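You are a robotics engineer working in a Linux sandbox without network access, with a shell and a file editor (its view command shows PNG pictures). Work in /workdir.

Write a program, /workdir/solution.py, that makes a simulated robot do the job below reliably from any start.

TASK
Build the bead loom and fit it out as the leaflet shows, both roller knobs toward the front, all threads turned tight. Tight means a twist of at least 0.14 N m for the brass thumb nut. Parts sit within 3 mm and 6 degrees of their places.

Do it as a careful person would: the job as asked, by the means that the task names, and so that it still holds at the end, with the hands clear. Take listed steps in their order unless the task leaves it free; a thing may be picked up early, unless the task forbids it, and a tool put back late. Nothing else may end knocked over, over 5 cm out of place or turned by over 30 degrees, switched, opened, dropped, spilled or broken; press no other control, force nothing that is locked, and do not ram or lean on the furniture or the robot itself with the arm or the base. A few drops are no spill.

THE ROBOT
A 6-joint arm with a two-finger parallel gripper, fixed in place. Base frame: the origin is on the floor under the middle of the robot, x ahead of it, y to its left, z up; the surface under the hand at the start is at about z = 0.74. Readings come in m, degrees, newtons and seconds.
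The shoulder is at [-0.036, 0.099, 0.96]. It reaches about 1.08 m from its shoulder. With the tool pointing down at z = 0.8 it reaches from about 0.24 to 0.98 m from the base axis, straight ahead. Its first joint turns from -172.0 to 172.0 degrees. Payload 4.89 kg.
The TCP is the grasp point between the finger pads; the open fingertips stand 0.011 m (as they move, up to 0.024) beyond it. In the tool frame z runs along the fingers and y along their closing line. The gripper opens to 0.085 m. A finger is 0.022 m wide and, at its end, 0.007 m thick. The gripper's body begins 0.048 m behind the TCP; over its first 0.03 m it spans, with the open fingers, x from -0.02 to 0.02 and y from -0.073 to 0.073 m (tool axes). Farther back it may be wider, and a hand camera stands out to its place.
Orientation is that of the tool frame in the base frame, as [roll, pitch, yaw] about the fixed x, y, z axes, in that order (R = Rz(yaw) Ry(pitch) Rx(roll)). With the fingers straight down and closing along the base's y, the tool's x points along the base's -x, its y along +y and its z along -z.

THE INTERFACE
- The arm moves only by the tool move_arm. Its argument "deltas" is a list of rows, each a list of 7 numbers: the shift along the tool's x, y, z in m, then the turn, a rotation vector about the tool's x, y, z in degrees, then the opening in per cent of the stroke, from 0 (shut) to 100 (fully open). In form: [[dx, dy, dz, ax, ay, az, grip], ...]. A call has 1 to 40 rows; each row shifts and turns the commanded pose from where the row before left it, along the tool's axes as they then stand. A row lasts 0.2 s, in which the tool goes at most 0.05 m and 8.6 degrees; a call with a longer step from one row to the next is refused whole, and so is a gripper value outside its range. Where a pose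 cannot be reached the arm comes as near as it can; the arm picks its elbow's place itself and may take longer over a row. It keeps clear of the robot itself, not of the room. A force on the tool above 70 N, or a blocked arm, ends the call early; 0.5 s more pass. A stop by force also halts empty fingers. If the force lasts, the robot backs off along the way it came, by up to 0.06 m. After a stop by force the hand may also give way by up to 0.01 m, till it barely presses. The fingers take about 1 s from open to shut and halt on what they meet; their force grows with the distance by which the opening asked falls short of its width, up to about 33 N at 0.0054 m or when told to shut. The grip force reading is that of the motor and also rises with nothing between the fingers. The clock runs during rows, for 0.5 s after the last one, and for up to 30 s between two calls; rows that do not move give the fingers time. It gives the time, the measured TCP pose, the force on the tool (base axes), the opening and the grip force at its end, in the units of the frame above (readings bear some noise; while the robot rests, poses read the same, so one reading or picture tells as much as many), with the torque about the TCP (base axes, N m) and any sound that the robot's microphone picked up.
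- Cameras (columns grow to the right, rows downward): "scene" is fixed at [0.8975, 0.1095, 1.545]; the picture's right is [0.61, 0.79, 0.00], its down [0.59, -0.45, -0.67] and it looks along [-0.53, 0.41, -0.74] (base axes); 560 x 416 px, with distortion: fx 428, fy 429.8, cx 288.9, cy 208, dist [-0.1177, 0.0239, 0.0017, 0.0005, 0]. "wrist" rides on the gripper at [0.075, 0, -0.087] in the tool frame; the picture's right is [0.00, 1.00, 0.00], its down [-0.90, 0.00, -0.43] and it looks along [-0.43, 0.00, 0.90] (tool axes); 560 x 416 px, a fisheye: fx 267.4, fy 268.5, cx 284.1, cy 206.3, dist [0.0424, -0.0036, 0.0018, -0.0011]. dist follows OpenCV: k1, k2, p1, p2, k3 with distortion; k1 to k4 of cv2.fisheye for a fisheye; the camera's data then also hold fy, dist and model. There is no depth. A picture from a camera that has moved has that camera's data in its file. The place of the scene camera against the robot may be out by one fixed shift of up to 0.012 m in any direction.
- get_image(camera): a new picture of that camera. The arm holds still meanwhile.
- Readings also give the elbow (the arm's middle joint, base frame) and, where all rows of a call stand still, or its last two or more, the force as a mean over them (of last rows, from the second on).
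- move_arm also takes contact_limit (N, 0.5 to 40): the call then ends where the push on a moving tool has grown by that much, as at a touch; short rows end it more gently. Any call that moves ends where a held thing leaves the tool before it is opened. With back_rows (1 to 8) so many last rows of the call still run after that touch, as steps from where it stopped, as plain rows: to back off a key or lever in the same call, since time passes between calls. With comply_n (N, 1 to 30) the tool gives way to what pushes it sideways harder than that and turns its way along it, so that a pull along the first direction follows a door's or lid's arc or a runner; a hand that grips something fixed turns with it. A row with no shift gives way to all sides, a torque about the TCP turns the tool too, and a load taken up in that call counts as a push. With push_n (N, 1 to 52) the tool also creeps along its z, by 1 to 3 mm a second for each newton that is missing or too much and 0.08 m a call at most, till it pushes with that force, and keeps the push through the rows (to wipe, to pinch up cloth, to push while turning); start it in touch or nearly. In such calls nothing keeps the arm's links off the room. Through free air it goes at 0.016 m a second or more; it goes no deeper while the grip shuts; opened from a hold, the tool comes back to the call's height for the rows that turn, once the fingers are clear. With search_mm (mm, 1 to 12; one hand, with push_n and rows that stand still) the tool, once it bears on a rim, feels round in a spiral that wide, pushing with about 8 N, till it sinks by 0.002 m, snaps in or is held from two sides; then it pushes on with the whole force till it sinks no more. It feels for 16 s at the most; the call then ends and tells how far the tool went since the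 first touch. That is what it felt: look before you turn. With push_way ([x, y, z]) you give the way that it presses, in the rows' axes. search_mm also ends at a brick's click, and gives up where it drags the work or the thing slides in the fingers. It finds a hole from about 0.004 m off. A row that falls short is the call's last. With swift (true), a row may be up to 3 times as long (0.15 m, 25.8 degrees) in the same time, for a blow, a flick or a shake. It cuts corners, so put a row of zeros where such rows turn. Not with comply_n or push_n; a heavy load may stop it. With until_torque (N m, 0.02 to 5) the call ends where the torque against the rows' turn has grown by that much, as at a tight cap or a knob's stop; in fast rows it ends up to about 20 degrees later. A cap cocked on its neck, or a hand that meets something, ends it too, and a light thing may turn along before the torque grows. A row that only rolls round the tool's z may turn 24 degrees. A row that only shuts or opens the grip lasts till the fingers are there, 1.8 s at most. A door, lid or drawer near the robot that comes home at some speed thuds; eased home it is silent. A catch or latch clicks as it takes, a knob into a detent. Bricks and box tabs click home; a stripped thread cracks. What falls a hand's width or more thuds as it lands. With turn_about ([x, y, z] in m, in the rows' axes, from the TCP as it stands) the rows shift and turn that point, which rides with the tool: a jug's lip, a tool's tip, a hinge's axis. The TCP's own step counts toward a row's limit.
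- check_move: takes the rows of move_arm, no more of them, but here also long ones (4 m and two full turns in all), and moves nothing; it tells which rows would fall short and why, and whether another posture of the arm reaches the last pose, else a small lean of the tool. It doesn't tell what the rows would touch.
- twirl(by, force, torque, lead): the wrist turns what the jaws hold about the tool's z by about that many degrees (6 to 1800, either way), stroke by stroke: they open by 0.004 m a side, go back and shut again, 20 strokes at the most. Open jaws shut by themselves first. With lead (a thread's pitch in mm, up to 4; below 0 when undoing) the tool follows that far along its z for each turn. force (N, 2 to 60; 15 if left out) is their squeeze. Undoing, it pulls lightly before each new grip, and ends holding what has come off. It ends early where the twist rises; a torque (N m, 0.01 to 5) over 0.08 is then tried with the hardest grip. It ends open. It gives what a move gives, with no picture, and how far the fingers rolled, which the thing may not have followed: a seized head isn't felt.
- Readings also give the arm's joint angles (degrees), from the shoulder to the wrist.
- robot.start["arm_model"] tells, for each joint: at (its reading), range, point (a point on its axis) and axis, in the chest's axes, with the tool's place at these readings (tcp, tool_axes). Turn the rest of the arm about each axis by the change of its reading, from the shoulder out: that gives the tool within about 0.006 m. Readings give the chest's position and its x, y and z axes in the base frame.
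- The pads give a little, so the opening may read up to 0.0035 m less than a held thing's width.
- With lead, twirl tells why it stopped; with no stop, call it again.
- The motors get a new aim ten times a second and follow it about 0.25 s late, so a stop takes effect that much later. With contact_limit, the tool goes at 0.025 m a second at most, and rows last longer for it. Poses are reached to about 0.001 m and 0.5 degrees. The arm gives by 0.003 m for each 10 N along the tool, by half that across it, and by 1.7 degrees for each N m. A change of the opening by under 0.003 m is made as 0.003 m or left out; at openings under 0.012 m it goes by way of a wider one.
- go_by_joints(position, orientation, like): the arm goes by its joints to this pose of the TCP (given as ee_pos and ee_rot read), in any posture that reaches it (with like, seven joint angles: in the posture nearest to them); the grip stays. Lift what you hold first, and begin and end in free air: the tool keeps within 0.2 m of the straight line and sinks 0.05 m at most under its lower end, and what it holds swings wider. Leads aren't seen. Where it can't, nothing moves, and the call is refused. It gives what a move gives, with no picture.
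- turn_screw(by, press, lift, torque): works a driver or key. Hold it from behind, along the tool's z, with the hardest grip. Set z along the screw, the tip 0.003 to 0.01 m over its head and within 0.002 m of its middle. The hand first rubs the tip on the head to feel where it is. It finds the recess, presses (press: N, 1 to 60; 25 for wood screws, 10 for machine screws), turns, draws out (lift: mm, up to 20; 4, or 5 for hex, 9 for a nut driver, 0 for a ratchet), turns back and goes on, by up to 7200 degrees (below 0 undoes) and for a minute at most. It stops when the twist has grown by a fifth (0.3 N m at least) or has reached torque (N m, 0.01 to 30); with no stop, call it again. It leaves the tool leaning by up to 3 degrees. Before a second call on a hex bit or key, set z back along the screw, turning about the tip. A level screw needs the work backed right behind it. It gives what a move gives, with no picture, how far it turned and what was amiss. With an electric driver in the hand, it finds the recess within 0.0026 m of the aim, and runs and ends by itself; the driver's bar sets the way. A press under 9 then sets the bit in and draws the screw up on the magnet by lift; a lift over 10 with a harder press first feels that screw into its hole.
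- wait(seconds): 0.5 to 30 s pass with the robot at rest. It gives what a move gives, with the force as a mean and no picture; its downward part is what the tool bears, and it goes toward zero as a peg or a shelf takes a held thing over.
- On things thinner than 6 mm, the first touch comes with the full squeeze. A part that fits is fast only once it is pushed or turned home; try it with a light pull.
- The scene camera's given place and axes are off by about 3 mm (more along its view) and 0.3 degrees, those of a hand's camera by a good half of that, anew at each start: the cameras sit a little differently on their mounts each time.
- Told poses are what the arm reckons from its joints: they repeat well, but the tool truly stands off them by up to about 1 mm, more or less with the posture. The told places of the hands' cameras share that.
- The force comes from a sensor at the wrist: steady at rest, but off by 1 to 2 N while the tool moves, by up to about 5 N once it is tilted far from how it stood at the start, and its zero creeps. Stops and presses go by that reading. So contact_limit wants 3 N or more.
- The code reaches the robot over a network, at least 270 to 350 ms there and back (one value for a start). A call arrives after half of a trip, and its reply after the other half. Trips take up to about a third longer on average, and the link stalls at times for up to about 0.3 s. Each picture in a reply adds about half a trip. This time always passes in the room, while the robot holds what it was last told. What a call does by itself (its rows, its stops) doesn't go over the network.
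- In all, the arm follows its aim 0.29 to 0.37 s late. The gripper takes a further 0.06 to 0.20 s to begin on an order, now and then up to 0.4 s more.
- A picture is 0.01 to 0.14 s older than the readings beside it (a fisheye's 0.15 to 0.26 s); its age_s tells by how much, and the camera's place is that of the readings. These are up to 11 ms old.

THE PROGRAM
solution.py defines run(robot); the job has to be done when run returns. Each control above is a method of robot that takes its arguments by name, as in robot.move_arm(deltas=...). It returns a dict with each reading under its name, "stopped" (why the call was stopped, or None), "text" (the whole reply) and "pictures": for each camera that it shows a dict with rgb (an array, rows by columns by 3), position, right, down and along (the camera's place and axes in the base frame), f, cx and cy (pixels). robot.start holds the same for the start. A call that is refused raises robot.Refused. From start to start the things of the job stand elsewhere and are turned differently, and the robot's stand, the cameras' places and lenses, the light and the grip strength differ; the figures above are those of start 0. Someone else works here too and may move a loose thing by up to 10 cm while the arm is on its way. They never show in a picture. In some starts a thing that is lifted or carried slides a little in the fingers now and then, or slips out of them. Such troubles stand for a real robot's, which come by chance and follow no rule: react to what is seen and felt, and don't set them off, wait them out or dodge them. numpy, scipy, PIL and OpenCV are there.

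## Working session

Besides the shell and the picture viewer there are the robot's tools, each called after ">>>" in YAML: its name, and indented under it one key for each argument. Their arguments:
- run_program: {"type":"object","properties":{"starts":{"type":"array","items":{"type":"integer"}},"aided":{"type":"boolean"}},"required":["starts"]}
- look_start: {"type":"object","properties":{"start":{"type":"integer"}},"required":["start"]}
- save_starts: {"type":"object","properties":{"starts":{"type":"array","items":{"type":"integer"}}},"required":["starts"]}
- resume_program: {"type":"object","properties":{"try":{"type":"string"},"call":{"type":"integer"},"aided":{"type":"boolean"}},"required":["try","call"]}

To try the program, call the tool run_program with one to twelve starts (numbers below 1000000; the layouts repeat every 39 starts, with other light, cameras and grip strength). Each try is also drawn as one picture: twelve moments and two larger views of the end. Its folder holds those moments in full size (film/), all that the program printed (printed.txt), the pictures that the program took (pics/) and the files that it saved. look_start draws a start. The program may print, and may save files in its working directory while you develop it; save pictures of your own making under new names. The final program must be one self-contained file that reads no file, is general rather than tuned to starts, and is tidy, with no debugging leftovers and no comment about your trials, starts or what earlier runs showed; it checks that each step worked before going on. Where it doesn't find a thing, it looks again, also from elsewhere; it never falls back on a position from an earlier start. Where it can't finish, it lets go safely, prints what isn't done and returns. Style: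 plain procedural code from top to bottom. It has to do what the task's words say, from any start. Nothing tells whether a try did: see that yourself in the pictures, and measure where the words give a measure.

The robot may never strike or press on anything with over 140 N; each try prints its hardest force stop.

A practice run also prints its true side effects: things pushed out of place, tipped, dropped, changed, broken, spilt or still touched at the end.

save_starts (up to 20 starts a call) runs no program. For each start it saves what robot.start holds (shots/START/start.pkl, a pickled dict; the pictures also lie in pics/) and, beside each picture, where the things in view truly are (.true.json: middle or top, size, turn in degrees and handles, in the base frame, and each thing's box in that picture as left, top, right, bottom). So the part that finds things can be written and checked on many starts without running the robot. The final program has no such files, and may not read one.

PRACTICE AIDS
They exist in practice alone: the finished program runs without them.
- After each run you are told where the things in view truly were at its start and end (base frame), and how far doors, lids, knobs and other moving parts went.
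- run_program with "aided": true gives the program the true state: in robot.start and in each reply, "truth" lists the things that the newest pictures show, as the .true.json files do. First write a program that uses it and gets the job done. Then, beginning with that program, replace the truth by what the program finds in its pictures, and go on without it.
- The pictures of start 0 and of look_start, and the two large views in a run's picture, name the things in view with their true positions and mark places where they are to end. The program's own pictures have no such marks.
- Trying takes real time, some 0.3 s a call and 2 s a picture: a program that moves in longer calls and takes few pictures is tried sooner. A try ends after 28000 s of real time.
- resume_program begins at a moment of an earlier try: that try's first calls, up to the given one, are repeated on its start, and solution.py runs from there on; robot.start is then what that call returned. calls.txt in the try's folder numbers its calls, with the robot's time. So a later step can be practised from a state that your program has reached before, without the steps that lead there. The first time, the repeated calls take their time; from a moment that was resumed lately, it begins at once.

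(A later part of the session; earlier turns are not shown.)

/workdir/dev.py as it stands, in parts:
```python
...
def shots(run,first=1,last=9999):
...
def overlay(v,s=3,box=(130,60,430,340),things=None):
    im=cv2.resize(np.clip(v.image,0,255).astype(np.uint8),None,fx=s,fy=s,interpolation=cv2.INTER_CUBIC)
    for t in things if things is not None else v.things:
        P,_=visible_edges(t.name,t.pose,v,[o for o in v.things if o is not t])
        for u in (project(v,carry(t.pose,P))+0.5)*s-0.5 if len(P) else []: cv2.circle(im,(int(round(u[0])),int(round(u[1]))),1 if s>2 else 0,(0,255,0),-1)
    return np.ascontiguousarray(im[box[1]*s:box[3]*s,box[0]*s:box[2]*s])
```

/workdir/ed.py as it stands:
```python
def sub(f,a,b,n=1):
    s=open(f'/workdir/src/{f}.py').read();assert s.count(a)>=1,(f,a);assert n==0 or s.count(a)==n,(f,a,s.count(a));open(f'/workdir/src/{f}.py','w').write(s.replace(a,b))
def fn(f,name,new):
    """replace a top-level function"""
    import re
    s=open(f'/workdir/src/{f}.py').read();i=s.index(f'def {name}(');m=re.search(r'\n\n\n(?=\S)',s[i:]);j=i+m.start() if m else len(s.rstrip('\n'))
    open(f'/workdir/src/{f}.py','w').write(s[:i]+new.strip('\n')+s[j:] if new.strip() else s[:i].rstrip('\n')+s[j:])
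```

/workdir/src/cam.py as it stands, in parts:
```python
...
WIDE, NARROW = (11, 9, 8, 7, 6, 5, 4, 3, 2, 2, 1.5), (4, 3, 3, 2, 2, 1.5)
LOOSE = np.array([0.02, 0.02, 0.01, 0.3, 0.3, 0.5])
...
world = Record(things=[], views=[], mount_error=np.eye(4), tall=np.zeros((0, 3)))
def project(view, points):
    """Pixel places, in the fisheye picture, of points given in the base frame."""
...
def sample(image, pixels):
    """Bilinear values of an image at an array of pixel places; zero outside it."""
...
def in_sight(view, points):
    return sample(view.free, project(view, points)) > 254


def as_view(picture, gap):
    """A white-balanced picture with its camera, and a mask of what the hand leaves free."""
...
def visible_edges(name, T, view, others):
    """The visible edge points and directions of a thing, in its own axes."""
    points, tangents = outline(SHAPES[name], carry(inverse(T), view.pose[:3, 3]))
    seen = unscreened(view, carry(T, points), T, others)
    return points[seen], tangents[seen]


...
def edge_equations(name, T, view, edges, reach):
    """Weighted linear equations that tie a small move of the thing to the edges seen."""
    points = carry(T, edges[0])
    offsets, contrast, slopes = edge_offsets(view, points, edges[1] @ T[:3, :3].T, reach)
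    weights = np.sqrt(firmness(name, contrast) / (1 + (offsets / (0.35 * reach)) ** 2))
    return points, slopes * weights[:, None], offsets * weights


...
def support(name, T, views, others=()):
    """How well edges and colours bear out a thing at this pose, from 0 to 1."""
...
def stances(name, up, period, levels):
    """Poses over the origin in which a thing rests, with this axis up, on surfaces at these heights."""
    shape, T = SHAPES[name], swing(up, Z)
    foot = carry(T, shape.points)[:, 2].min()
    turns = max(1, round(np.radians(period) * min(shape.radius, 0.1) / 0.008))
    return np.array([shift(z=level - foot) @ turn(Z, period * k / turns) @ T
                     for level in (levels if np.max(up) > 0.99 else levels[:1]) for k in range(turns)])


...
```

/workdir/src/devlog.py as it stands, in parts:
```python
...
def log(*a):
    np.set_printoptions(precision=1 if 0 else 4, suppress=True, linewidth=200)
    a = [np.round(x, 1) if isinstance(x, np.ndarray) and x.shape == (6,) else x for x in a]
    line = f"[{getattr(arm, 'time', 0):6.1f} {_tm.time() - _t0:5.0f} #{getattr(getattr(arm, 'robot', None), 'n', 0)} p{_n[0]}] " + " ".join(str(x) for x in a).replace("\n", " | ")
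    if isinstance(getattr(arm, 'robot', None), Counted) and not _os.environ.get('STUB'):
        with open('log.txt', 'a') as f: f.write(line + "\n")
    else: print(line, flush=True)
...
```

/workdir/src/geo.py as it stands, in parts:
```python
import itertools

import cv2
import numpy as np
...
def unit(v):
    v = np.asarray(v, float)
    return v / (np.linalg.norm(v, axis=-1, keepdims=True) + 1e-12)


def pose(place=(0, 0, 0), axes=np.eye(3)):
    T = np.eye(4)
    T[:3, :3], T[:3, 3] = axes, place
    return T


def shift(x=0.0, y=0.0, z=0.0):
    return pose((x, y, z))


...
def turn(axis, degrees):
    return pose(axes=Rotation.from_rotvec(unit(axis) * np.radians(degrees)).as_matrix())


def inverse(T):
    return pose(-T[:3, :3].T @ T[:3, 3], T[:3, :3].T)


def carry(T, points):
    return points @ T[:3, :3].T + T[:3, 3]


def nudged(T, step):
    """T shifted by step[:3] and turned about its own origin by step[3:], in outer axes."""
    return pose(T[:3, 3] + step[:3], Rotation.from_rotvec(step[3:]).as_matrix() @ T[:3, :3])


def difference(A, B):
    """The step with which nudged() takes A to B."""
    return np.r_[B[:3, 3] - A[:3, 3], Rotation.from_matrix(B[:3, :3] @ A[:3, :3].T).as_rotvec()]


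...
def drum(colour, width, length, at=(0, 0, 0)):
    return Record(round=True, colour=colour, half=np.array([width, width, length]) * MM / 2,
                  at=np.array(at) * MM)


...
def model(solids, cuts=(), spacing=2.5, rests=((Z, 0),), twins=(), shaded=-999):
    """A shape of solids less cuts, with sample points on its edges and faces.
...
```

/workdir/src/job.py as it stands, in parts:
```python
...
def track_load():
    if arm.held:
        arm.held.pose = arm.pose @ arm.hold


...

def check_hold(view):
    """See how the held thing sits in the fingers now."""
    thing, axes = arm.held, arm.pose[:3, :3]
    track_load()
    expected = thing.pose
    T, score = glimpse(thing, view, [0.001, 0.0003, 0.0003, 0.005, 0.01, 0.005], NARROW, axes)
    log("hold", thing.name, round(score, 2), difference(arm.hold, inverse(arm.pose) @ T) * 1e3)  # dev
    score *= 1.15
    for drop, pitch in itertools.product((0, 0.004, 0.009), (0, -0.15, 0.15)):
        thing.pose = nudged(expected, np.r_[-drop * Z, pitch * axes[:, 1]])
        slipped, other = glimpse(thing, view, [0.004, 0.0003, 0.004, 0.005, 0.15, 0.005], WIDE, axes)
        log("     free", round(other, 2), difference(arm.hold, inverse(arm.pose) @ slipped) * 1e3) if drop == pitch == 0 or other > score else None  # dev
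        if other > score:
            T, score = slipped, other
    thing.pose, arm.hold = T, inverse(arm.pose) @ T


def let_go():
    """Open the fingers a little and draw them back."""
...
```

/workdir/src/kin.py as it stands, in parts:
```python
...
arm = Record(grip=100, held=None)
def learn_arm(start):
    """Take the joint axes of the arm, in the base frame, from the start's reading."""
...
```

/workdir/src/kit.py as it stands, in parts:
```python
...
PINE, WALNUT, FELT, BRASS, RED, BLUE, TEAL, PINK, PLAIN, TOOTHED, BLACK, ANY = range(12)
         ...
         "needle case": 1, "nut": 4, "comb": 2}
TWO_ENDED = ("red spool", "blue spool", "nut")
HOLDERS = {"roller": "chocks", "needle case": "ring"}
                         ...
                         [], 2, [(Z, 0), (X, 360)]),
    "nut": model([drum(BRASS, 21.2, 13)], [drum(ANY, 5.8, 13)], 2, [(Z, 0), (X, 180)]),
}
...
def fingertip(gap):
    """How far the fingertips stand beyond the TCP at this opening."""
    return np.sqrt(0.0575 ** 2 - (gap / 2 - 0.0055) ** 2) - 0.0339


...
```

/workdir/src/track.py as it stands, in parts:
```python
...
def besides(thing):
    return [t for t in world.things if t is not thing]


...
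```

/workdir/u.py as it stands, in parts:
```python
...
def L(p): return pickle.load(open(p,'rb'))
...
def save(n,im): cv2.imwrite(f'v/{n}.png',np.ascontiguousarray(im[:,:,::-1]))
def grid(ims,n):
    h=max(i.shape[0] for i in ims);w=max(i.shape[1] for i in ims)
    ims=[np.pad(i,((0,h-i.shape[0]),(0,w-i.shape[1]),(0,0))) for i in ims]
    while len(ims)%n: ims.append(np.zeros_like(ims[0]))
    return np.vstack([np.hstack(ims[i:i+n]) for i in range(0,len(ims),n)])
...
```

```bash
cd /workdir; cat > t25.py <<'E'
from dev import *
from scipy.optimize import least_squares
out=L('runs/016_start19/m.pkl');V=[as_view(o[3],0.085) for o in out]
ref=V[1];g=np.stack(np.meshgrid(np.arange(-.14,.14,.0012),np.arange(-.06,.06,.0012)),-1).reshape(-1,2)
B=shift(.665,.064,.76)@turn(Z,-45);P=carry(B,np.c_[g,0*g[:,0]]);P=P[in_sight(ref,P)];print(len(P))
def val(v,d):
    s=sample(v.g,project(v,P-d));return s
for v in V:
    a=np.log(v.image.mean(2));v.g=cv2.GaussianBlur(a,(0,0),1)-cv2.GaussianBlur(a,(0,0),6)
r0=val(ref,0*X);T0=out[1][1]
np.set_printoptions(precision=2)
for o,v in zip(out[1:],V[1:]):
    told=v.pose;v.pose=pose(ref.pose[:3,3]+o[1][:3,3]-T0[:3,3],ref.pose[:3,:3]);d=np.zeros(3)
    for it in range(8):
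        r=val(v,d)-r0;J=np.array([(val(v,d+e*3e-4)-val(v,d-e*3e-4))/6e-4 for e in np.eye(3)]).T;w=1/(1+(r/.02)**2)
        d-=np.linalg.solve((J.T*w)@J,(J.T*w)@r)
    v.pose=told
    print(f'{o[0]:6}','cmd',(o[1]-T0)[:3,3]*1e3,'seen-cmd',d*1e3,'ee-cmd',(o[2]-o[1])[:3,3]*1e3,'cam-cmd',(v.tool-o[1])[:3,3]*1e3,difference(o[1],v.tool)[3:]*1e3)
E
python3 t25.py
```

```text
22623
down   cmd [0. 0. 0.] seen-cmd [0. 0. 0.] ee-cmd [-0.7 -0.1  0. ] cam-cmd [-0.11  0.07 -0.17] [-0.93  0.5  -2.32]
same   cmd [0. 0. 0.] seen-cmd [0.08 0.1  0.17] ee-cmd [-0.2  0.   0.3] cam-cmd [-0.09  0.06 -0.06] [-0.99  0.35 -2.33]
x+0.3  cmd [0.3 0.  0. ] seen-cmd [-0.23  0.1   0.18] ee-cmd [-0.5  0.   0.3] cam-cmd [-0.39  0.06 -0.06] [-0.99  0.35 -2.33]
x+0.3  cmd [0.6 0.  0. ] seen-cmd [-0.53  0.1   0.17] ee-cmd [-0.8  0.   0.3] cam-cmd [-0.69  0.06 -0.06] [-0.99  0.35 -2.33]
x+0.3  cmd [0.9 0.  0. ] seen-cmd [0.5  0.56 0.24] ee-cmd [0.3 0.3 0.1] cam-cmd [0.21 0.58 0.15] [-0.82  0.25 -2.21]
x+0.3  cmd [1.2 0.  0. ] seen-cmd [0.21 0.55 0.27] ee-cmd [-0.1  0.3  0.1] cam-cmd [-0.09  0.58  0.15] [-0.89  0.25 -2.19]
x+0.3  cmd [1.5 0.  0. ] seen-cmd [-0.09  0.54  0.29] ee-cmd [-0.4  0.3  0.1] cam-cmd [-0.39  0.58  0.15] [-0.87  0.25 -2.23]
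x-0.3  cmd [1.2 0.  0. ] seen-cmd [0.2  0.56 0.28] ee-cmd [-0.1  0.3  0.1] cam-cmd [-0.09  0.58  0.15] [-0.84  0.25 -2.17]
x-0.3  cmd [0.9 0.  0. ] seen-cmd [0.51 0.55 0.26] ee-cmd [0.2 0.3 0.1] cam-cmd [0.21 0.58 0.15] [-0.87  0.25 -2.23]
x-0.3  cmd [0.6 0.  0. ] seen-cmd [0.8  0.57 0.28] ee-cmd [0.5 0.3 0.1] cam-cmd [0.51 0.58 0.15] [-0.84  0.25 -2.17]
x-0.3  cmd [0.3 0.  0. ] seen-cmd [0.09 0.3  0.14] ee-cmd [-0.2  0.1  0. ] cam-cmd [-0.29  0.3   0.26] [-0.76  0.22 -1.98]
x-0.3  cmd [0. 0. 0.] seen-cmd [0.39 0.35 0.1 ] ee-cmd [ 0.2  0.2 -0.1] cam-cmd [0.01 0.3  0.26] [-0.73  0.22 -2.06]
x-0.3  cmd [-0.3  0.   0. ] seen-cmd [0.7  0.35 0.06] ee-cmd [ 0.5  0.2 -0.1] cam-cmd [0.31 0.3  0.16] [-0.73  0.22 -2.06]
y+0.4  cmd [0.  0.4 0. ] seen-cmd [ 0.41 -0.06  0.07] ee-cmd [ 0.1 -0.2 -0.1] cam-cmd [ 0.01 -0.1   0.26] [-0.73  0.22 -2.06]
y+0.4  cmd [0.  0.8 0. ] seen-cmd [ 0.4  -0.46  0.08] ee-cmd [ 0.2 -0.6 -0.1] cam-cmd [ 0.01 -0.49  0.26] [-0.71  0.22 -2.  ]
y+0.4  cmd [0.  1.2 0. ] seen-cmd [0.81 0.05 0.19] ee-cmd [ 0.7 -0.2  0. ] cam-cmd [0.5  0.19 0.24] [-1.03  0.31 -1.89]
y-0.4  cmd [0.  0.8 0. ] seen-cmd [0.83 0.41 0.24] ee-cmd [0.7 0.2 0. ] cam-cmd [0.5  0.58 0.34] [-1.05  0.31 -1.99]
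y-0.4  cmd [0.  0.4 0. ] seen-cmd [ 0.39 -0.05  0.19] ee-cmd [ 0.1 -0.2  0.3] cam-cmd [0.13 0.18 0.27] [-0.93 -0.01 -2.17]
y-0.4  cmd [0. 0. 0.] seen-cmd [0.38 0.37 0.14] ee-cmd [0.1 0.2 0.3] cam-cmd [0.02 0.58 0.26] [-0.91  0.12 -2.18]
y-0.4  cmd [ 0.  -0.4  0. ] seen-cmd [0.38 0.77 0.13] ee-cmd [0.1 0.6 0.3] cam-cmd [0.12 0.98 0.26] [-0.91  0.12 -2.18]
back   cmd [0. 0. 0.] seen-cmd [0.37 0.36 0.13] ee-cmd [0.1 0.2 0.3] cam-cmd [0.12 0.58 0.26] [-0.91  0.12 -2.18]
x      cmd [5. 0. 0.] seen-cmd [-0.07  0.36 -0.16] ee-cmd [-0.2 -0.1 -0.1] cam-cmd [-0.41  0.71  0.35] [-0.77  0.41 -1.94]
back   cmd [0. 0. 0.] seen-cmd [0.49 0.33 0.34] ee-cmd [0.3 0.1 0.1] cam-cmd [0.11 0.79 0.36] [-0.9   0.17 -1.98]
y      cmd [0. 5. 0.] seen-cmd [0.52 0.04 0.19] ee-cmd [ 0.4 -0.4  0.1] cam-cmd [0.21 0.08 0.35] [-1.03  0.2  -1.98]
back   cmd [0. 0. 0.] seen-cmd [0.38 0.39 0.22] ee-cmd [0.3 0.2 0.1] cam-cmd [0.   0.67 0.04] [-1.08  0.28 -2.07]
z      cmd [0. 0. 5.] seen-cmd [0.47 0.46 0.33] ee-cmd [0.3 0.5 0.2] cam-cmd [0.14 0.48 0.17] [-0.96 -0.09 -2.13]
back   cmd [0. 0. 0.] seen-cmd [0.32 0.48 0.15] ee-cmd [0.3 0.2 0. ] cam-cmd [0.08 0.69 0.24] [-0.95  0.44 -1.89]
x      cmd [-5.  0.  0.] seen-cmd [-0.04  0.1   0.42] ee-cmd [ 0.  -0.2  0.1] cam-cmd [0.01 0.48 0.05] [-0.93  0.21 -2.17]
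back   cmd [0. 0. 0.] seen-cmd [0.22 0.44 0.25] ee-cmd [0.2 0.1 0.2] cam-cmd [0.19 0.58 0.13] [-0.96  0.46 -2.13]
y      cmd [ 0. -5.  0.] seen-cmd [ 0.45 -0.11  0.29] ee-cmd [0.7 0.  0. ] cam-cmd [0.29 0.09 0.24] [-0.83  0.41 -2.08]
back   cmd [0. 0. 0.] seen-cmd [0.12 0.54 0.24] ee-cmd [0.  0.3 0.3] cam-cmd [-0.17  0.67  0.26] [-1.    0.03 -2.15]
z      cmd [ 0.  0. -5.] seen-cmd [0.12 0.42 0.06] ee-cmd [0.  0.2 0.1] cam-cmd [-0.1   0.5   0.25] [-0.89  0.23 -1.84]
back   cmd [0. 0. 0.] seen-cmd [0.17 0.47 0.34] ee-cmd [0.  0.4 0.4] cam-cmd [0.15 0.56 0.47] [-0.98 -0.12 -2.3 ]
```

```bash
cd /workdir; for r in runs/013_start{15,27} runs/014_start{7,15,27}; do echo $r; grep -E "hold |lowered|searched|loom |SETBACK|seated|host" $r/log.txt | sed 's/stopped in row 3: //; s/; the commanded.*//' | cut -d']' -f2- | cut -c1-150; done
```

```text
runs/013_start15
 hold tin 0.64 [-0.9 -0.1  0.1 -0.2  2.1  0.1]
 hold tin 0.38 [ 0.4 -0.  -0.5  0.3  3.3  0. ]
 loom 0.65 [-0.1 -0.   0.4 -0.6 -0.9  0.6]
    lowered [-0.4  0.5 -0.5 -7.4  6.4 -5.3] [-0.1, 1.5, 1.3]
 seated tin 0.39 [-0.5  0.8 -0.1  6.4 11.9 -0. ]
 hold needle case 0.53 [-0.4  0.2  0.1 -1.1 -7.2 -0. ]
 loom 0.69 [-0.7 -0.4 -0.   0.1 -0.4 -0.4]
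    lowered [ 0.3 -0.1 -0.8 -0.3 -1.1  2.1] [0.8, 0.8, 1.4]
 seated needle case 0.56 [ 0.7 -0.2 -2.4 -2.6 -3.3  0. ]
runs/013_start27
 hold tin 0.59 [ 0.1 -0.1 -0.1  0.5  0.5  0. ]
 loom 0.59 [ 0.1  0.   0.2 -0.5 -0.1  0.5]
    lowered [ 0.4  0.4  0.3 -4.3  3.1 -1.2] [0.0, 0.5, 0.8]
 seated tin 0.56 [ 0.4  0.6  0.7 -0.6 -0.5  0. ]
 hold needle case 0.44 [-0.2 -0.2  0.   0.9 -3.5 -0. ]
 loom 0.6 [0.2 0.2 0.4 0.2 0.5 0. ]
    lowered [-0.7 -0.2  7.1  0.2 -0.2 -4.6] [-0.3, 0.2, 0.9]
    searched [ -0.6   4.2  -5.8 -11.1 -14.1  -6.7] [0.8, -0.5, 1.7] time: 239.1 | ee_pos: [0.6922, -0.1309, 0.8071] | ee_rot: [-179.2, 0.8, -100.1] | 
 seated needle case 0.5 [-0.5  1.  -2.1  0.4 10.  -0.1]
 hold blue spool 0.33 [  1.2   0.    0.3  -0.5 -14.6  -0. ]
 loom 0.63 [-0.2 -0.1 -0.1 -0.3 -0.1  0.2]
    lowered [ 0.1 -0.5 25.6  6.3  0.5  3.9] [-0.3, -0.4, 0.7]
    searched [ -0.3   0.9   2.7 -27.9   9.5   3.1] [0.4, -0.2, 0.8] time: 269.4 | ee_pos: [0.7012, -0.088, 0.7996] | ee_rot: [-179.3, -3.9, 95.4] | co
    lowered [ -0.1  -0.3   2.8 -20.6   6.7   2.9] [-0.1, -0.5, 0.5]
    searched [ -2.6  -0.4   2.1 -18.2  -0.   -4.7] [-0.7, -0.2, 0.8] time: 278.6 | ee_pos: [0.6986, -0.0884, 0.799] | ee_rot: [-179.9, -4.4, 95.0] | c
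    lowered [  0.    0.    2.1 -18.2  -0.   -4.7] [-0.9, 0.2, 0.3]
    searched [ 0.  -0.8  2.2 -5.6 -4.1 -3.4] [-0.8, 0.3, 0.8] time: 286.9 | ee_pos: [0.6986, -0.0892, 0.7991] | ee_rot: [179.8, -5.1, 95.1] | contact_
    lowered [ 0.2  0.6  2.3 -5.4 -5.9 -3.6] [-0.4, 0.4, 0.1]
    searched [ -4.4   7.4   2.   -5.9  -0.6 -29.3] [-3.7, -8.7, 7.4] time: 303.7 | ee_pos: [0.6942, -0.0818, 0.7989] | ee_rot: [-180.0, -5.1, 93.6] | 
runs/014_start7
 hold cheek 0.62 [ 0.8 -0.2  0.6 -3.  -9.5 -0.1]
 loom 0.72 [-0.2 -0.  -0.1  0.2 -0.4  1.7]
    lowered [-3.2  1.  26.8  4.7  5.   1.6] [-14.9, -1.8, 15.3]
    searched [-2.  -7.7 27.  11.7 -5.5  6.8] [7.8, 4.0, 7.0] chest axes: [[1.0, 0.0, -0.0001], [0.0, 1.0, 0.0001], [0.0001, -0.0001, 1.0]]
    lowered [ 0.   0.  27.   8.2 -5.5  8.6] [1.0, 0.7, 1.2]
 SETBACK the cheek did not go into its seat
 review loom 0.67 [   9.9    3.7    0.     1.    -1.3 -117.7]
 hold cheek 0.54 [  0.2  -0.1  -0.    3.3 -11.5  -0.1]
 loom 0.67 [-0.5  0.7  0.  -0.2  0.3  1.6]
    lowered [ 0.3  0.  64.3  0.6  0.6 -3.1] [-0.6, 0.8, 0.1]
    searched [-0.2  1.3 63.9 -5.2 -4.   0.4] [-1.8, -2.0, 8.8] chest axes: [[1.0, 0.0, 0.0002], [0.0, 1.0, 0.0002], [-0.0002, -0.0002, 1.0]]
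    lowered [-0.2 -0.2 63.9 -5.4 -5.7  2.2] [-0.5, -0.1, 0.8]
 SETBACK the cheek did not go into its seat
 hold cheek 0.64 [-0.   0.  -0.  -0.4 -0.5  0.2]
 review loom 0.66 [-0.2  0.5 -0.  -0.1  0.2 -4.2]
 hold cheek 0.63 [-0.1  0.1  0.1 -1.9 -3.5  1.5]
 loom 0.66 [-0.1  0.4  0.1 -0.1  0.   0.1]
    lowered [-0.   0.2 63.6  2.6  3.8 -0.6] [-0.5, 0.3, 0.5]
    searched [  0.8   0.1  63.5   6.1   3.4 -14.6] [-2.2, -0.6, 7.3] chest axes: [[1.0, 0.0, 0.0002], [0.0, 1.0, 0.0002], [-0.0002, -0.0002, 1.0]]
    lowered [ 0.1 -0.1 63.6  6.1  3.4 -7.6] [-0.3, 0.4, 0.5]
 SETBACK the cheek did not go into its seat
runs/014_start15
 hold cheek 0.42 [-0.3 -0.2 -0.  -3.  -6.4 -1.2]
 loom 0.64 [-0.7  0.3 -0.1  0.1  0.4  0.3]
    lowered [ 1.  -0.6  1.4  3.8 -2.1 -2.8] [0.6, 0.4, 1.2]
 seated cheek 0.45 [-0.2 -0.   2.2 10.9 -6.8 -2.6]
 hold cheek 0.62 [-0.2 -0.2  0.1  4.7 -0.6 -1.1]
 loom 0.73 [ 0.7  0.1 -0.  -0.1  0.2 -3.8]
    lowered [-0.1 -0.6 56.5 -5.1  4.1 -2.6] [-0.7, 1.2, -0.7]
    searched [-5.5 -3.7  0.6 -1.5 -1.1  7.8] [1.1, 1.6, 1.7] it sank and bears again, or is held from two sides
 seated cheek 0.08 [ 0.3  0.  -1.1  4.1 19.3 43.9]
 hold roller 0.45 [-0.3  0.3  0.1 -0.   4.3  0.6]
 loom 0.5 [-3.5 -2.4  0.2 -0.6  0.5  0.7]
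 SETBACK the bed is not where it was
 hold roller 0.44 [-0.1 -0.3  0.1  0.   1.  -0.5]
 review loom 0.7 [-4.  -4.   0.   0.   0.1 -8.6]
 hold roller 0.46 [-0.4 -0.1  0.2 -0.  -2.8  1.3]
 loom 0.66 [-0.2  0.7  0.2 -0.1  0.2  2. ]
    host 0.13 [-0.2  0.1  0.   0.   0.  -0.2]
    host 0.37 [ 0.2 -0.6  0.   0.1  0.1 -1. ]
    lowered [ 0.1 -0.2  0.9 -3.1  6.6 -4.5] [-0.5, 0.4, 0.9]
 seated roller 0.54 [  0.3  -0.3  -0.  -19.5  -0.4 -10.3]
 hold bridge 0.61 [ 0.1 -0.2 -0.1 -0.8  2.   1.4]
 loom 0.64 [-0.2 -0.1 -0.   0.5 -0.6 -0.1]
    lowered [-0.2  0.2 23.1  0.9 -0.6  6.9] [0.3, 0.5, 0.2]
    searched [-4.5 -0.6  0.6  2.8 -7.5  3.5] [-2.6, 4.0, 1.2] it sank and bears again, or is held from two sides
 seated bridge 0.34 [  2.    0.2  -0.4 -30.9  13.3   2.5]
 hold nut 0.32 [0.1 0.1 0.  0.  0.4 0. ]
 loom 0.63 [-4.7 -0.3 -0.   0.7 -0.5 -0.8]
 SETBACK the bed is not where it was
 hold nut 0.44 [ 0.2 -0.   0.1  0.1 -2.4  0. ]
 review loom 0.69 [-4.3 -0.4  0.   0.   0.1 -0.4]
 hold nut 0.21 [ 0.7  0.1  0.   0.1 -1.7  0. ]
 loom 0.7 [-0.5  0.6 -0.1 -0.2  0.8  1.7]
    nut lowered [-0.7 -0.2 12.9  2.9  2.8 -6.3] [1.2, 1.3, 1.6]
 seated nut 0.14 [  0.    0.1   0.4 -12.7  -5.1   0. ]
 hold nut 0.36 [-0.4  0.   0.  -0.   3.   0. ]
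 loom 0.35 [-1.2  1.7 -0.   0.1  0.1  1.8]
    nut lowered [-0.3 -0.2  8.1 -0.1  0.4  1.7] [0.5, 0.3, 1.2]
 seated nut 0.03 [ -0.9   0.1  -0.   -2.3 -17.5   0.1]
 hold comb 0.48 [-0.4 -0.1 -0.1  0.2  0.  -0.5]
 loom 0.32 [-0.8  0.9 -0.1  0.4  0.1  8.7]
    host 0.22 [-0.2 -0.1 -0.  -0.  -0.   7.1]
    lowered [-0.   0.2  9.7  2.3  1.3  2. ] [0.0, 0.2, 1.5]
    searched [ -1.1   1.8   8.8 -11.3  -4.7  17.8] [0.6, 0.3, 9.0] chest axes: [[1.0, 0.0, 0.0001], [0.0, 1.0, 0.0001], [-0.0001, -0.0001, 1.0]]
    lowered [-0.1 -0.3  9.  -0.8 -5.9 12.5] [0.9, 0.6, 1.4]
 SETBACK the comb did not go into its seat
 hold comb 0.49 [-0.5 -0.2 -0.   0.3  2.  -1.5]
 review loom 0.67 [-0.8  4.2  0.1 -0.1  0.1 33. ]
runs/014_start27
 hold cheek 0.45 [ 0.1  0.  -0.1  2.1 -8.2  0.7]
 loom 0.68 [ 0.9  0.1  0.   0.2  0.1 -0.2]
    lowered [-0.3 -0.3  1.3  0.7 -1.1  6.2] [0.2, 0.0, 1.3]
 seated cheek 0.41 [ -0.    0.2   2.  -16.6   3.1   4.5]
 hold cheek 0.48 [-0.4  0.  -0.   3.7 -8.3  1.1]
 loom 0.69 [-0.5 -0.5 -0.   0.1  0.  -1.1]
    lowered [ 0.1  0.2  4.6 -0.3 -1.1 -3.5] [0.0, 0.7, 0.0]
    searched [ -3.3  -0.2   0.7  -7.9   5.7 -26.2] [-6.0, -4.0, 8.1] chest axes: [[1.0, 0.0, 0.0003], [0.0, 1.0, 0.0001], [-0.0003, -0.0001, 1.0]]
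 seated cheek 0.53 [ -2.5   0.4   2.4 -13.7 -17.  -24.7]
 hold roller 0.42 [-1.1  0.   0.1 -0.  -9.   2.1]
 loom 0.65 [ -0.1  -2.1   0.3  -0.8   0.7 -21.9]
    host 0.08 [-0.2  0.1  0.   0.   0.  -0.1]
    host 0.35 [ 0.1 -0.9  0.  -0.2  0.  -0.3]
    lowered [ 0.1  0.2 22.2 -3.8 -0.4  0.2] [0.0, 0.2, -0.2]
    searched [-2.3  0.6 -2.1  4.1  3.4  0.5] [0.0, 0.3, 1.5] it sank and bears again, or is held from two sides
 seated roller 0.51 [-0.5 -0.   0.6  2.  10.1  0.4]
 hold bridge 0.6 [ 0.2  0.  -0.1  1.2 -2.2  3.4]
 loom 0.76 [-1.   0.5  0.1  0.3  0.1 -4.7]
    lowered [-0.2 -0.3  1.4 -6.1  3.5 -7.1] [-0.5, 0.7, 1.3]
 seated bridge 0.6 [ -0.3  -0.3   0.7  -1.9   2.3 -11.1]
 hold nut 0.41 [-0.2 -0.1 -0.  -0.2  0.1  0. ]
 loom 0.67 [ 0.5 -0.3 -0.1  0.1  0.   0.5]
    nut lowered [ 0.6 -0.3  9.   1.9 -4.2 -2.5] [-0.6, 0.6, 1.2]
 seated nut 0.0 [  0.3   0.8   0.1 -11.8   2.2   0. ]
 hold nut 0.4 [-0.5 -0.   0.  -0.2  0.4  0. ]
 loom 0.75 [-0.4 -0.7 -0.1  0.2  0.2 -0.1]
    nut lowered [ 0.4 -0.4  8.4 -4.2  0.6  4.5] [-0.4, 0.0, 0.7]
 seated nut 0.0 [ 0.3  0.1  0.6  9.8  8.2 -0. ]
```

```bash
cd /workdir; sed -n 13,30p runs/014_start7/log.txt | cut -c1-220; cat > t21.py <<'E'
from dev import *
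S=shots('014_start7',29,35)
save('a',grid([overlay(S[p],2,(90,20,470,400)) for p in (31,32)],2))
E
python3 t21.py; ls runs/014_start7/film | head -20
```

```text
[ 122.5   405 #59 p29] CHECKPOINT 0
[ 122.5   406 #59 p29] PLAN True cheek [-0.0032  0.5984  0.7795] 5.12 0.057 [-0.      0.     26.2996] lean 0 0 [0.4327 0.6066 0.7853]
[ 161.3   484 #61 p30] pick cheek 0.74 [-0.2 -0.  -0.   0.1 -0.4 -1.4]
[ 167.3   506 #63 p30]    gap 0.0568 0.057 [-0.6 -1.1  0.1 -4.7  0.3 -3.1]
[ 180.5   567 #67 p31] hold cheek 0.62 [ 0.8 -0.2  0.6 -3.  -9.5 -0.1]
[ 180.5   567 #67 p31]      free 0.79 [-0.5 -0.   3.  -0.6  3.3  1.1]
[ 180.5   567 #67 p31]      free 0.79 [-0.5 -0.   3.  -0.5  3.1  1.2]
[ 180.5   567 #67 p31] loom 0.72 [-0.2 -0.  -0.1  0.2 -0.4  1.7]
[ 187.3   594 #69 p31]    stopped: stopped in row 21: the force on the tool changed by as much as was ask [-14.9, -1.8, 15.3]
[ 187.3   594 #69 p31]    lowered [-3.2  1.  26.8  4.7  5.   1.6] [-14.9, -1.8, 15.3]
[ 204.5   717 #70 p31]    searched [-2.  -7.7 27.  11.7 -5.5  6.8] [7.8, 4.0, 7.0] chest axes: [[1.0, 0.0, -0.0001], [0.0, 1.0, 0.0001], [0.0001, -0.0001, 1.0]]
[ 205.8   727 #71 p31]    stopped: stopped in row 2: the force on the tool changed by as much as was aske [1.0, 0.7, 1.2]
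[ 205.8   727 #71 p31]    lowered [ 0.   0.  27.   8.2 -5.5  8.6] [1.0, 0.7, 1.2]
[ 205.8   727 #71 p31] SETBACK the cheek did not go into its seat
[ 228.9   817 #84 p35] review loom 0.67 [   9.9    3.7    0.     1.    -1.3 -117.7]
[ 249.9   869 #92 p39] found cheek
[ 319.1  1045 #124 p55] found cheek
[ 319.1  1045 #124 p55] PLAN True cheek [0.0324 0.6697 0.7795] 5.52 0.018 [-0.     -0.     30.9934] lean 0 0 [0.4464 0.5975 0.7854]
00_0s.png
01_18s.png
02_53s.png
03_74s.png
04_103s.png
05_161s.png
06_216s.png
07_277s.png
08_349s.png
09_410s.png
10_516s.png
11_587s.png
```

View /workdir/v/a.png

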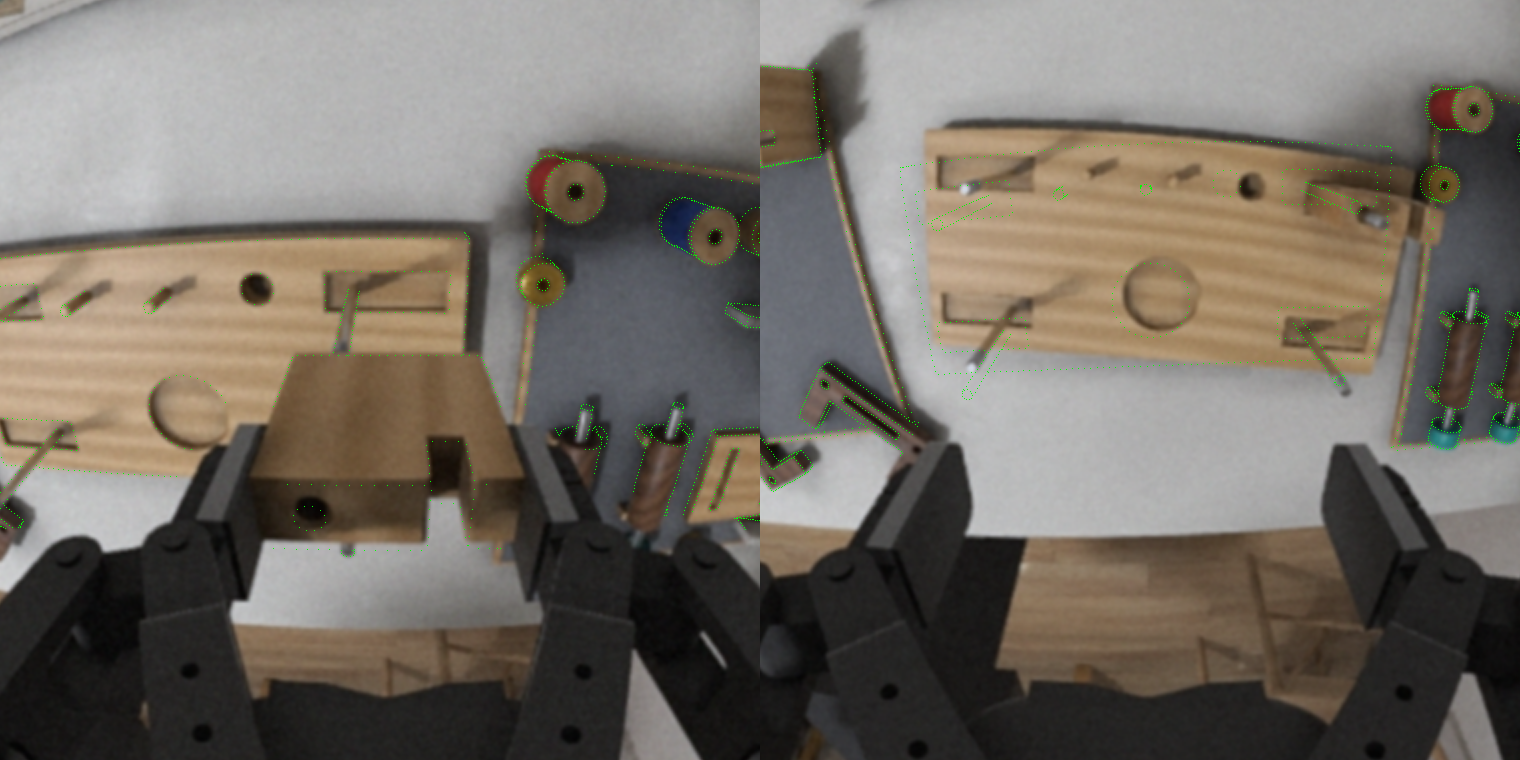

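```bash
cd /workdir; cat > p1.py <<'E'
from ed import *
sub('geo','import itertools\n','import itertools\nimport time\n')
sub('kit','''    "nut": model([drum(BRASS, 21.2, 13)], [drum(ANY, 5.8, 13)], 2, [(Z, 0), (X, 180)]),''','''    "nut": model([drum(BRASS, 21.2, 10, (0, 0, 1.7)), drum(BRASS, 14, 3.6, (0, 0, -5.1))],
                 [drum(ANY, 6.1, 13.6, (0, 0, -0.1))], 2, [(Z, 0), (-Z, 0), (X, 360)]),''')
sub('kit','TWO_ENDED = ("red spool", "blue spool", "nut")','TWO_ENDED = ("red spool", "blue spool")')
sub('cam','if np.max(up) > 0.99 else','if np.abs(up).max() > 0.99 else')
fn('cam','fit','''
def fit(name, guess, views, others=(), give=LOOSE, reaches=WIDE, frame=None):
    """The pose near the guess that suits the pictures; `give` is the guess's doubt along and about a frame's axes."""
    frame = pose(guess[:3, 3]) if frame is None else frame
    into = np.kron(np.eye(2), frame[:3, :3].T)
    into[:3, 3:] = frame[:3, :3].T @ np.cross(frame[:3, 3] - guess[:3, 3], np.eye(3))
    prior = into.T @ np.diag(give ** -2.0) @ into
    T = guess
    for count, reach in enumerate(reaches):
        if count % 3 == 0:
            edges = [visible_edges(name, T, view, others) for view in views]
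        H, g = prior.copy(), prior @ difference(T, guess)
        for view, seen in zip(views, edges):
            if len(seen[0]):
                points, slopes, offsets = edge_equations(name, T, view, seen, reach)
                A = np.hstack([slopes, np.cross(points - T[:3, 3], slopes)])
                H, g = H + A.T @ A, g + A.T @ offsets
        T = nudged(T, np.linalg.solve(H, g))
    return T
''')
fn('track','glimpse','''
def glimpse(thing, view, give, reaches=(6, 5, 4, 3, 2, 2, 1.5), frame=None, guess=None):
    """A thing's pose as one view refines it, and how well that view bears it out."""
    others = besides(thing)
    T = fit(thing.name, thing.pose if guess is None else guess, [view], others, np.array(give), reaches, frame)
    return T, support(thing.name, T, [view], others)
''')
fn('job','check_hold','''
def check_hold(view):
    """See how the held thing sits in the fingers now: it may have slid down or swung between the pads."""
    thing, across = arm.held, arm.pose[:3, 1]
    down = unit(across * across[2] - Z)
    pads = pose(carry(arm.pose, (fingertip(arm.width) - 0.006) * Z), np.transpose([np.cross(across, down), across, down]))
    track_load()
    best, score = glimpse(thing, view, [0.0006, 0.0003, 0.0003, 0.005, 0.01, 0.005], NARROW, pads)
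    log("hold", thing.name, round(score, 2), difference(arm.hold, inverse(arm.pose) @ best) * 1e3)  # dev
    score *= 1.08
    for drop, pitch in itertools.product((0, 0.004, 0.009), (0, -9, 9)):
        guess = pads @ shift(z=drop) @ turn(Y, pitch) @ inverse(pads) @ thing.pose
        T, other = glimpse(thing, view, [0.0003, 0.0003, 0.004, 0.005, 0.1, 0.005], WIDE, pads, guess)
        log("     free", round(other, 2), difference(arm.hold, inverse(arm.pose) @ T) * 1e3, "TAKEN" * int(other > score)) if drop == pitch == 0 or other > score else None  # dev
        if other > score:
            best, score = T, other
    thing.pose, arm.hold = best, inverse(arm.pose) @ best
''')
E
python3 p1.py; cat > t26.py <<'E'
from dev import *
import dev
print(np.degrees((learn_arm(L('shots/19/start.pkl')),arm.limits)[1]).T)
W={'tin':.0455,'needle case':.0145,'blue spool':.026,'cheek':.018,'roller':.024,'bridge':.02,'nut':.022,'comb':.006}
for run in sys.argv[1:] or ['013_start27','014_start7','014_start15','014_start19','014_start27']:
    for p,v in shots(run).items():
        if v.held:
            print(run,p,end=' ');world.things=v.things;arm.held=v.held;arm.hold=v.hold;arm.pose=v.tool;arm.width=v.gap;check_hold(v)
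E
python3 t26.py | sed 's/\[ *0.0 .*p0\]//'
```

```text
[[-170.  -95.    2.  -66. -170. -175.]
 [ 170.  112.  164.  273.  170.  175.]]
013_start27 31  hold tin 0.6 [-0.  -0.2 -0.2  0.7 -3.8  0. ]
      free 0.6 [ 0.  -0.2 -0.3  0.8 -4.3  0. ] 
013_start27 34  hold needle case 0.54 [ 0.1 -0.2  0.   2.  -3.4 -0. ]
      free 0.54 [-0.  -0.2  0.1  2.1 -5.1 -0. ] 
013_start27 37  hold blue spool 0.27 [  0.8  -0.1   0.3  -0.5 -22.6  -0. ]
      free 0.55 [  0.   -0.2   1.5   0.5 -90.    0. ] TAKEN
014_start7 31  hold cheek 0.63 [ 0.7 -0.2  0.7 -2.7 -9.  -0. ]
      free 0.78 [-0.3 -0.   2.6 -1.4  0.2  1. ] TAKEN
      free 0.78 [-0.3 -0.   2.6 -1.5  0.2  1. ] TAKEN
      free 0.79 [-0.5 -0.   3.  -0.5  3.7  1.1] TAKEN
014_start7 57  hold cheek 0.54 [  0.2  -0.1  -0.    3.5 -11.1   0.1]
      free 0.54 [  0.   -0.1   0.    3.2 -14.6   0.1] 
014_start7 58  hold cheek 0.64 [-0.   0.  -0.  -0.4 -0.5  0.2]
      free 0.64 [ 0.   0.  -0.1 -0.5 -1.1  0.3] 
014_start7 84  hold cheek 0.63 [-0.1  0.1  0.1 -2.1 -3.6  1.4]
      free 0.63 [-0.2  0.1  0.4 -2.4 -3.3  1.8] 
014_start15 30  hold cheek 0.42 [-0.3 -0.2 -0.  -2.5 -6.6 -1.4]
      free 0.42 [ -0.2  -0.1  -0.3  -2.5 -10.2  -1.5] 
014_start15 33  hold cheek 0.63 [-0.2 -0.2  0.1  4.9 -0.8 -0.7]
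      free 0.63 [-0.2 -0.2  0.3  4.9  1.  -0.6] 
014_start15 36  hold roller 0.45 [-0.3  0.3  0.1  0.3  4.   0.6]
      free 0.46 [ -0.3   0.3   1.1   0.3 -15.    1.1] 
014_start15 37  hold roller 0.44 [-0.1 -0.3  0.1 -0.3  1.2 -0.4]
      free 0.49 [ -0.3  -0.4   1.5  -0.3 -30.4  -1.8] TAKEN
      free 0.5 [ -0.4  -0.4   1.7   0.1 -33.6  -1.7] TAKEN
014_start15 47  hold roller 0.46 [-0.4 -0.1  0.2 -0.1 -3.8  1.3]
      free 0.49 [ -0.5   0.    0.9  -0.1 -16.9   3.9] 
014_start15 50  hold bridge 0.61 [ 0.1 -0.2 -0.1 -1.1  1.9  1.3]
      free 0.61 [ 0.1 -0.2 -0.2 -0.7  3.3  1.3] 
014_start15 53  hold nut 0.55 [ 0.5 -0.   0.1 -0.1  3.5 -0. ]
      free 0.56 [ 0.2 -0.   0.8  0.1 25.2 -0. ] 
014_start15 54  hold nut 0.47 [ 0.6 -0.   0.1  0.2  3.3  0. ]
      free 0.46 [ 0.3 -0.   0.7  0.1 20.6  0. ] 
014_start15 64  hold nut 0.22 [ 0.7  0.1  0.1  0.1 -2.9  0. ]
      free 0.27 [ 0.2  0.1  2.7  0.2 64.7 -0. ] TAKEN
      free 0.29 [ 0.3  0.   2.8  0.2 84.1  0. ] TAKEN
014_start15 67  hold nut 0.57 [ 0.  -0.1  0.   0.1  3.6  0. ]
      free 0.62 [ 0.2 -0.1 -0.   0.1 43.6  0. ] 
014_start15 74  hold comb 0.47 [-0.3 -0.1 -0.1  0.4 -0.7 -0.4]
      free 0.51 [ 0.3 -0.1 -1.7  0.3 26.9 -0.4] 
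014_start15 75  hold comb 0.48 [-0.4 -0.2 -0.   0.8  2.1 -1.4]
      free 0.48 [ 0.1 -0.2 -0.7  0.7 14.5 -1.3] 
014_start19 29  hold cheek 0.62 [ 0.1  0.2  0.2 -2.3 -2.3  1.3]
      free 0.65 [-0.1  0.1  0.8 -2.3 -0.   1.6] 
014_start19 32  hold cheek 0.61 [ 0.2  0.2  0.2 -2.2 -2.4  1.7]
      free 0.62 [-0.   0.2  0.9 -2.6 -1.5  2.6] 
014_start19 33  hold cheek 0.65 [-0.  -0.   0.  -1.4 -0.3  1.6]
      free 0.65 [-0.  -0.   0.1 -1.4  0.5  1.8] 
014_start19 43  hold cheek 0.62 [-0.4  0.   0.1 -0.7 -1.6  0.6]
      free 0.62 [-0.4  0.   0.1 -0.6 -1.6  0.6] 
014_start19 46  hold roller 0.44 [-0.3  0.1  0.2  0.1 -7.6  0.4]
      free 0.44 [ -0.3   0.4   0.5   0.2 -15.4   5.2] 
014_start19 49  hold bridge 0.62 [ 0.   0.1 -0.1 -1.7 -0.8  1.6]
      free 0.62 [ 0.   0.1 -0.2 -1.5 -0.7  1.5] 
014_start19 52  hold nut 0.54 [0.3 0.  0.1 0.1 0.2 0. ]
      free 0.62 [ 0.4  0.   0.   0.1 88.6 -0. ] TAKEN
      free 0.62 [ 0.7  0.  -0.4  0.1 92.4 -0. ] TAKEN
014_start19 55  hold nut 0.61 [ 0.1  0.  -0.   0.1  1.7  0. ]
      free 0.64 [ 0.4  0.  -0.4  0.2 98.6 -0. ] 
014_start19 62  hold comb 0.54 [ 0.   0.1 -0.  -0.5  1.5  0.7]
      free 0.59 [ 0.5  0.1 -1.2 -0.7 55.1  0.8] TAKEN
      free 0.59 [ 0.6  0.1 -1.2 -0.7 59.2  0.8] TAKEN
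      free 0.59 [ 0.7  0.1 -1.4 -0.8 55.   0.8] TAKEN
014_start27 31  hold cheek 0.45 [ 0.1  0.  -0.1  2.  -8.1  0.8]
      free 0.46 [  0.    0.1  -0.1   1.8 -12.7   0.7] 
014_start27 34  hold cheek 0.48 [-0.4  0.  -0.1  3.6 -9.   1.3]
      free 0.48 [ -0.2   0.   -0.3   3.6 -12.2   1.2] 
014_start27 37  hold roller 0.41 [-0.8 -0.  -0.  -0.  -9.3  1.8]
      free 0.42 [-0.5  0.3 -1.6  0.4 22.6  7.1] 
014_start27 40  hold bridge 0.6 [ 0.2  0.  -0.2  1.7 -2.2  3.4]
      free 0.6 [ 0.2  0.  -0.2  1.4 -2.5  3.7] 
014_start27 43  hold nut 0.58 [ 0.1 -0.  -0.  -0.3 -0.5  0. ]
      free 0.59 [ 0.4 -0.  -0.3 -0.1 77.4  0. ] 
014_start27 46  hold nut 0.53 [ 0.  -0.   0.  -0.   3.3  0. ]
      free 0.6 [  0.5   0.   -0.5   0.2 109.9  -0. ] TAKEN
      free 0.6 [  0.5   0.   -0.6   0.3 121.2  -0. ] TAKEN
```

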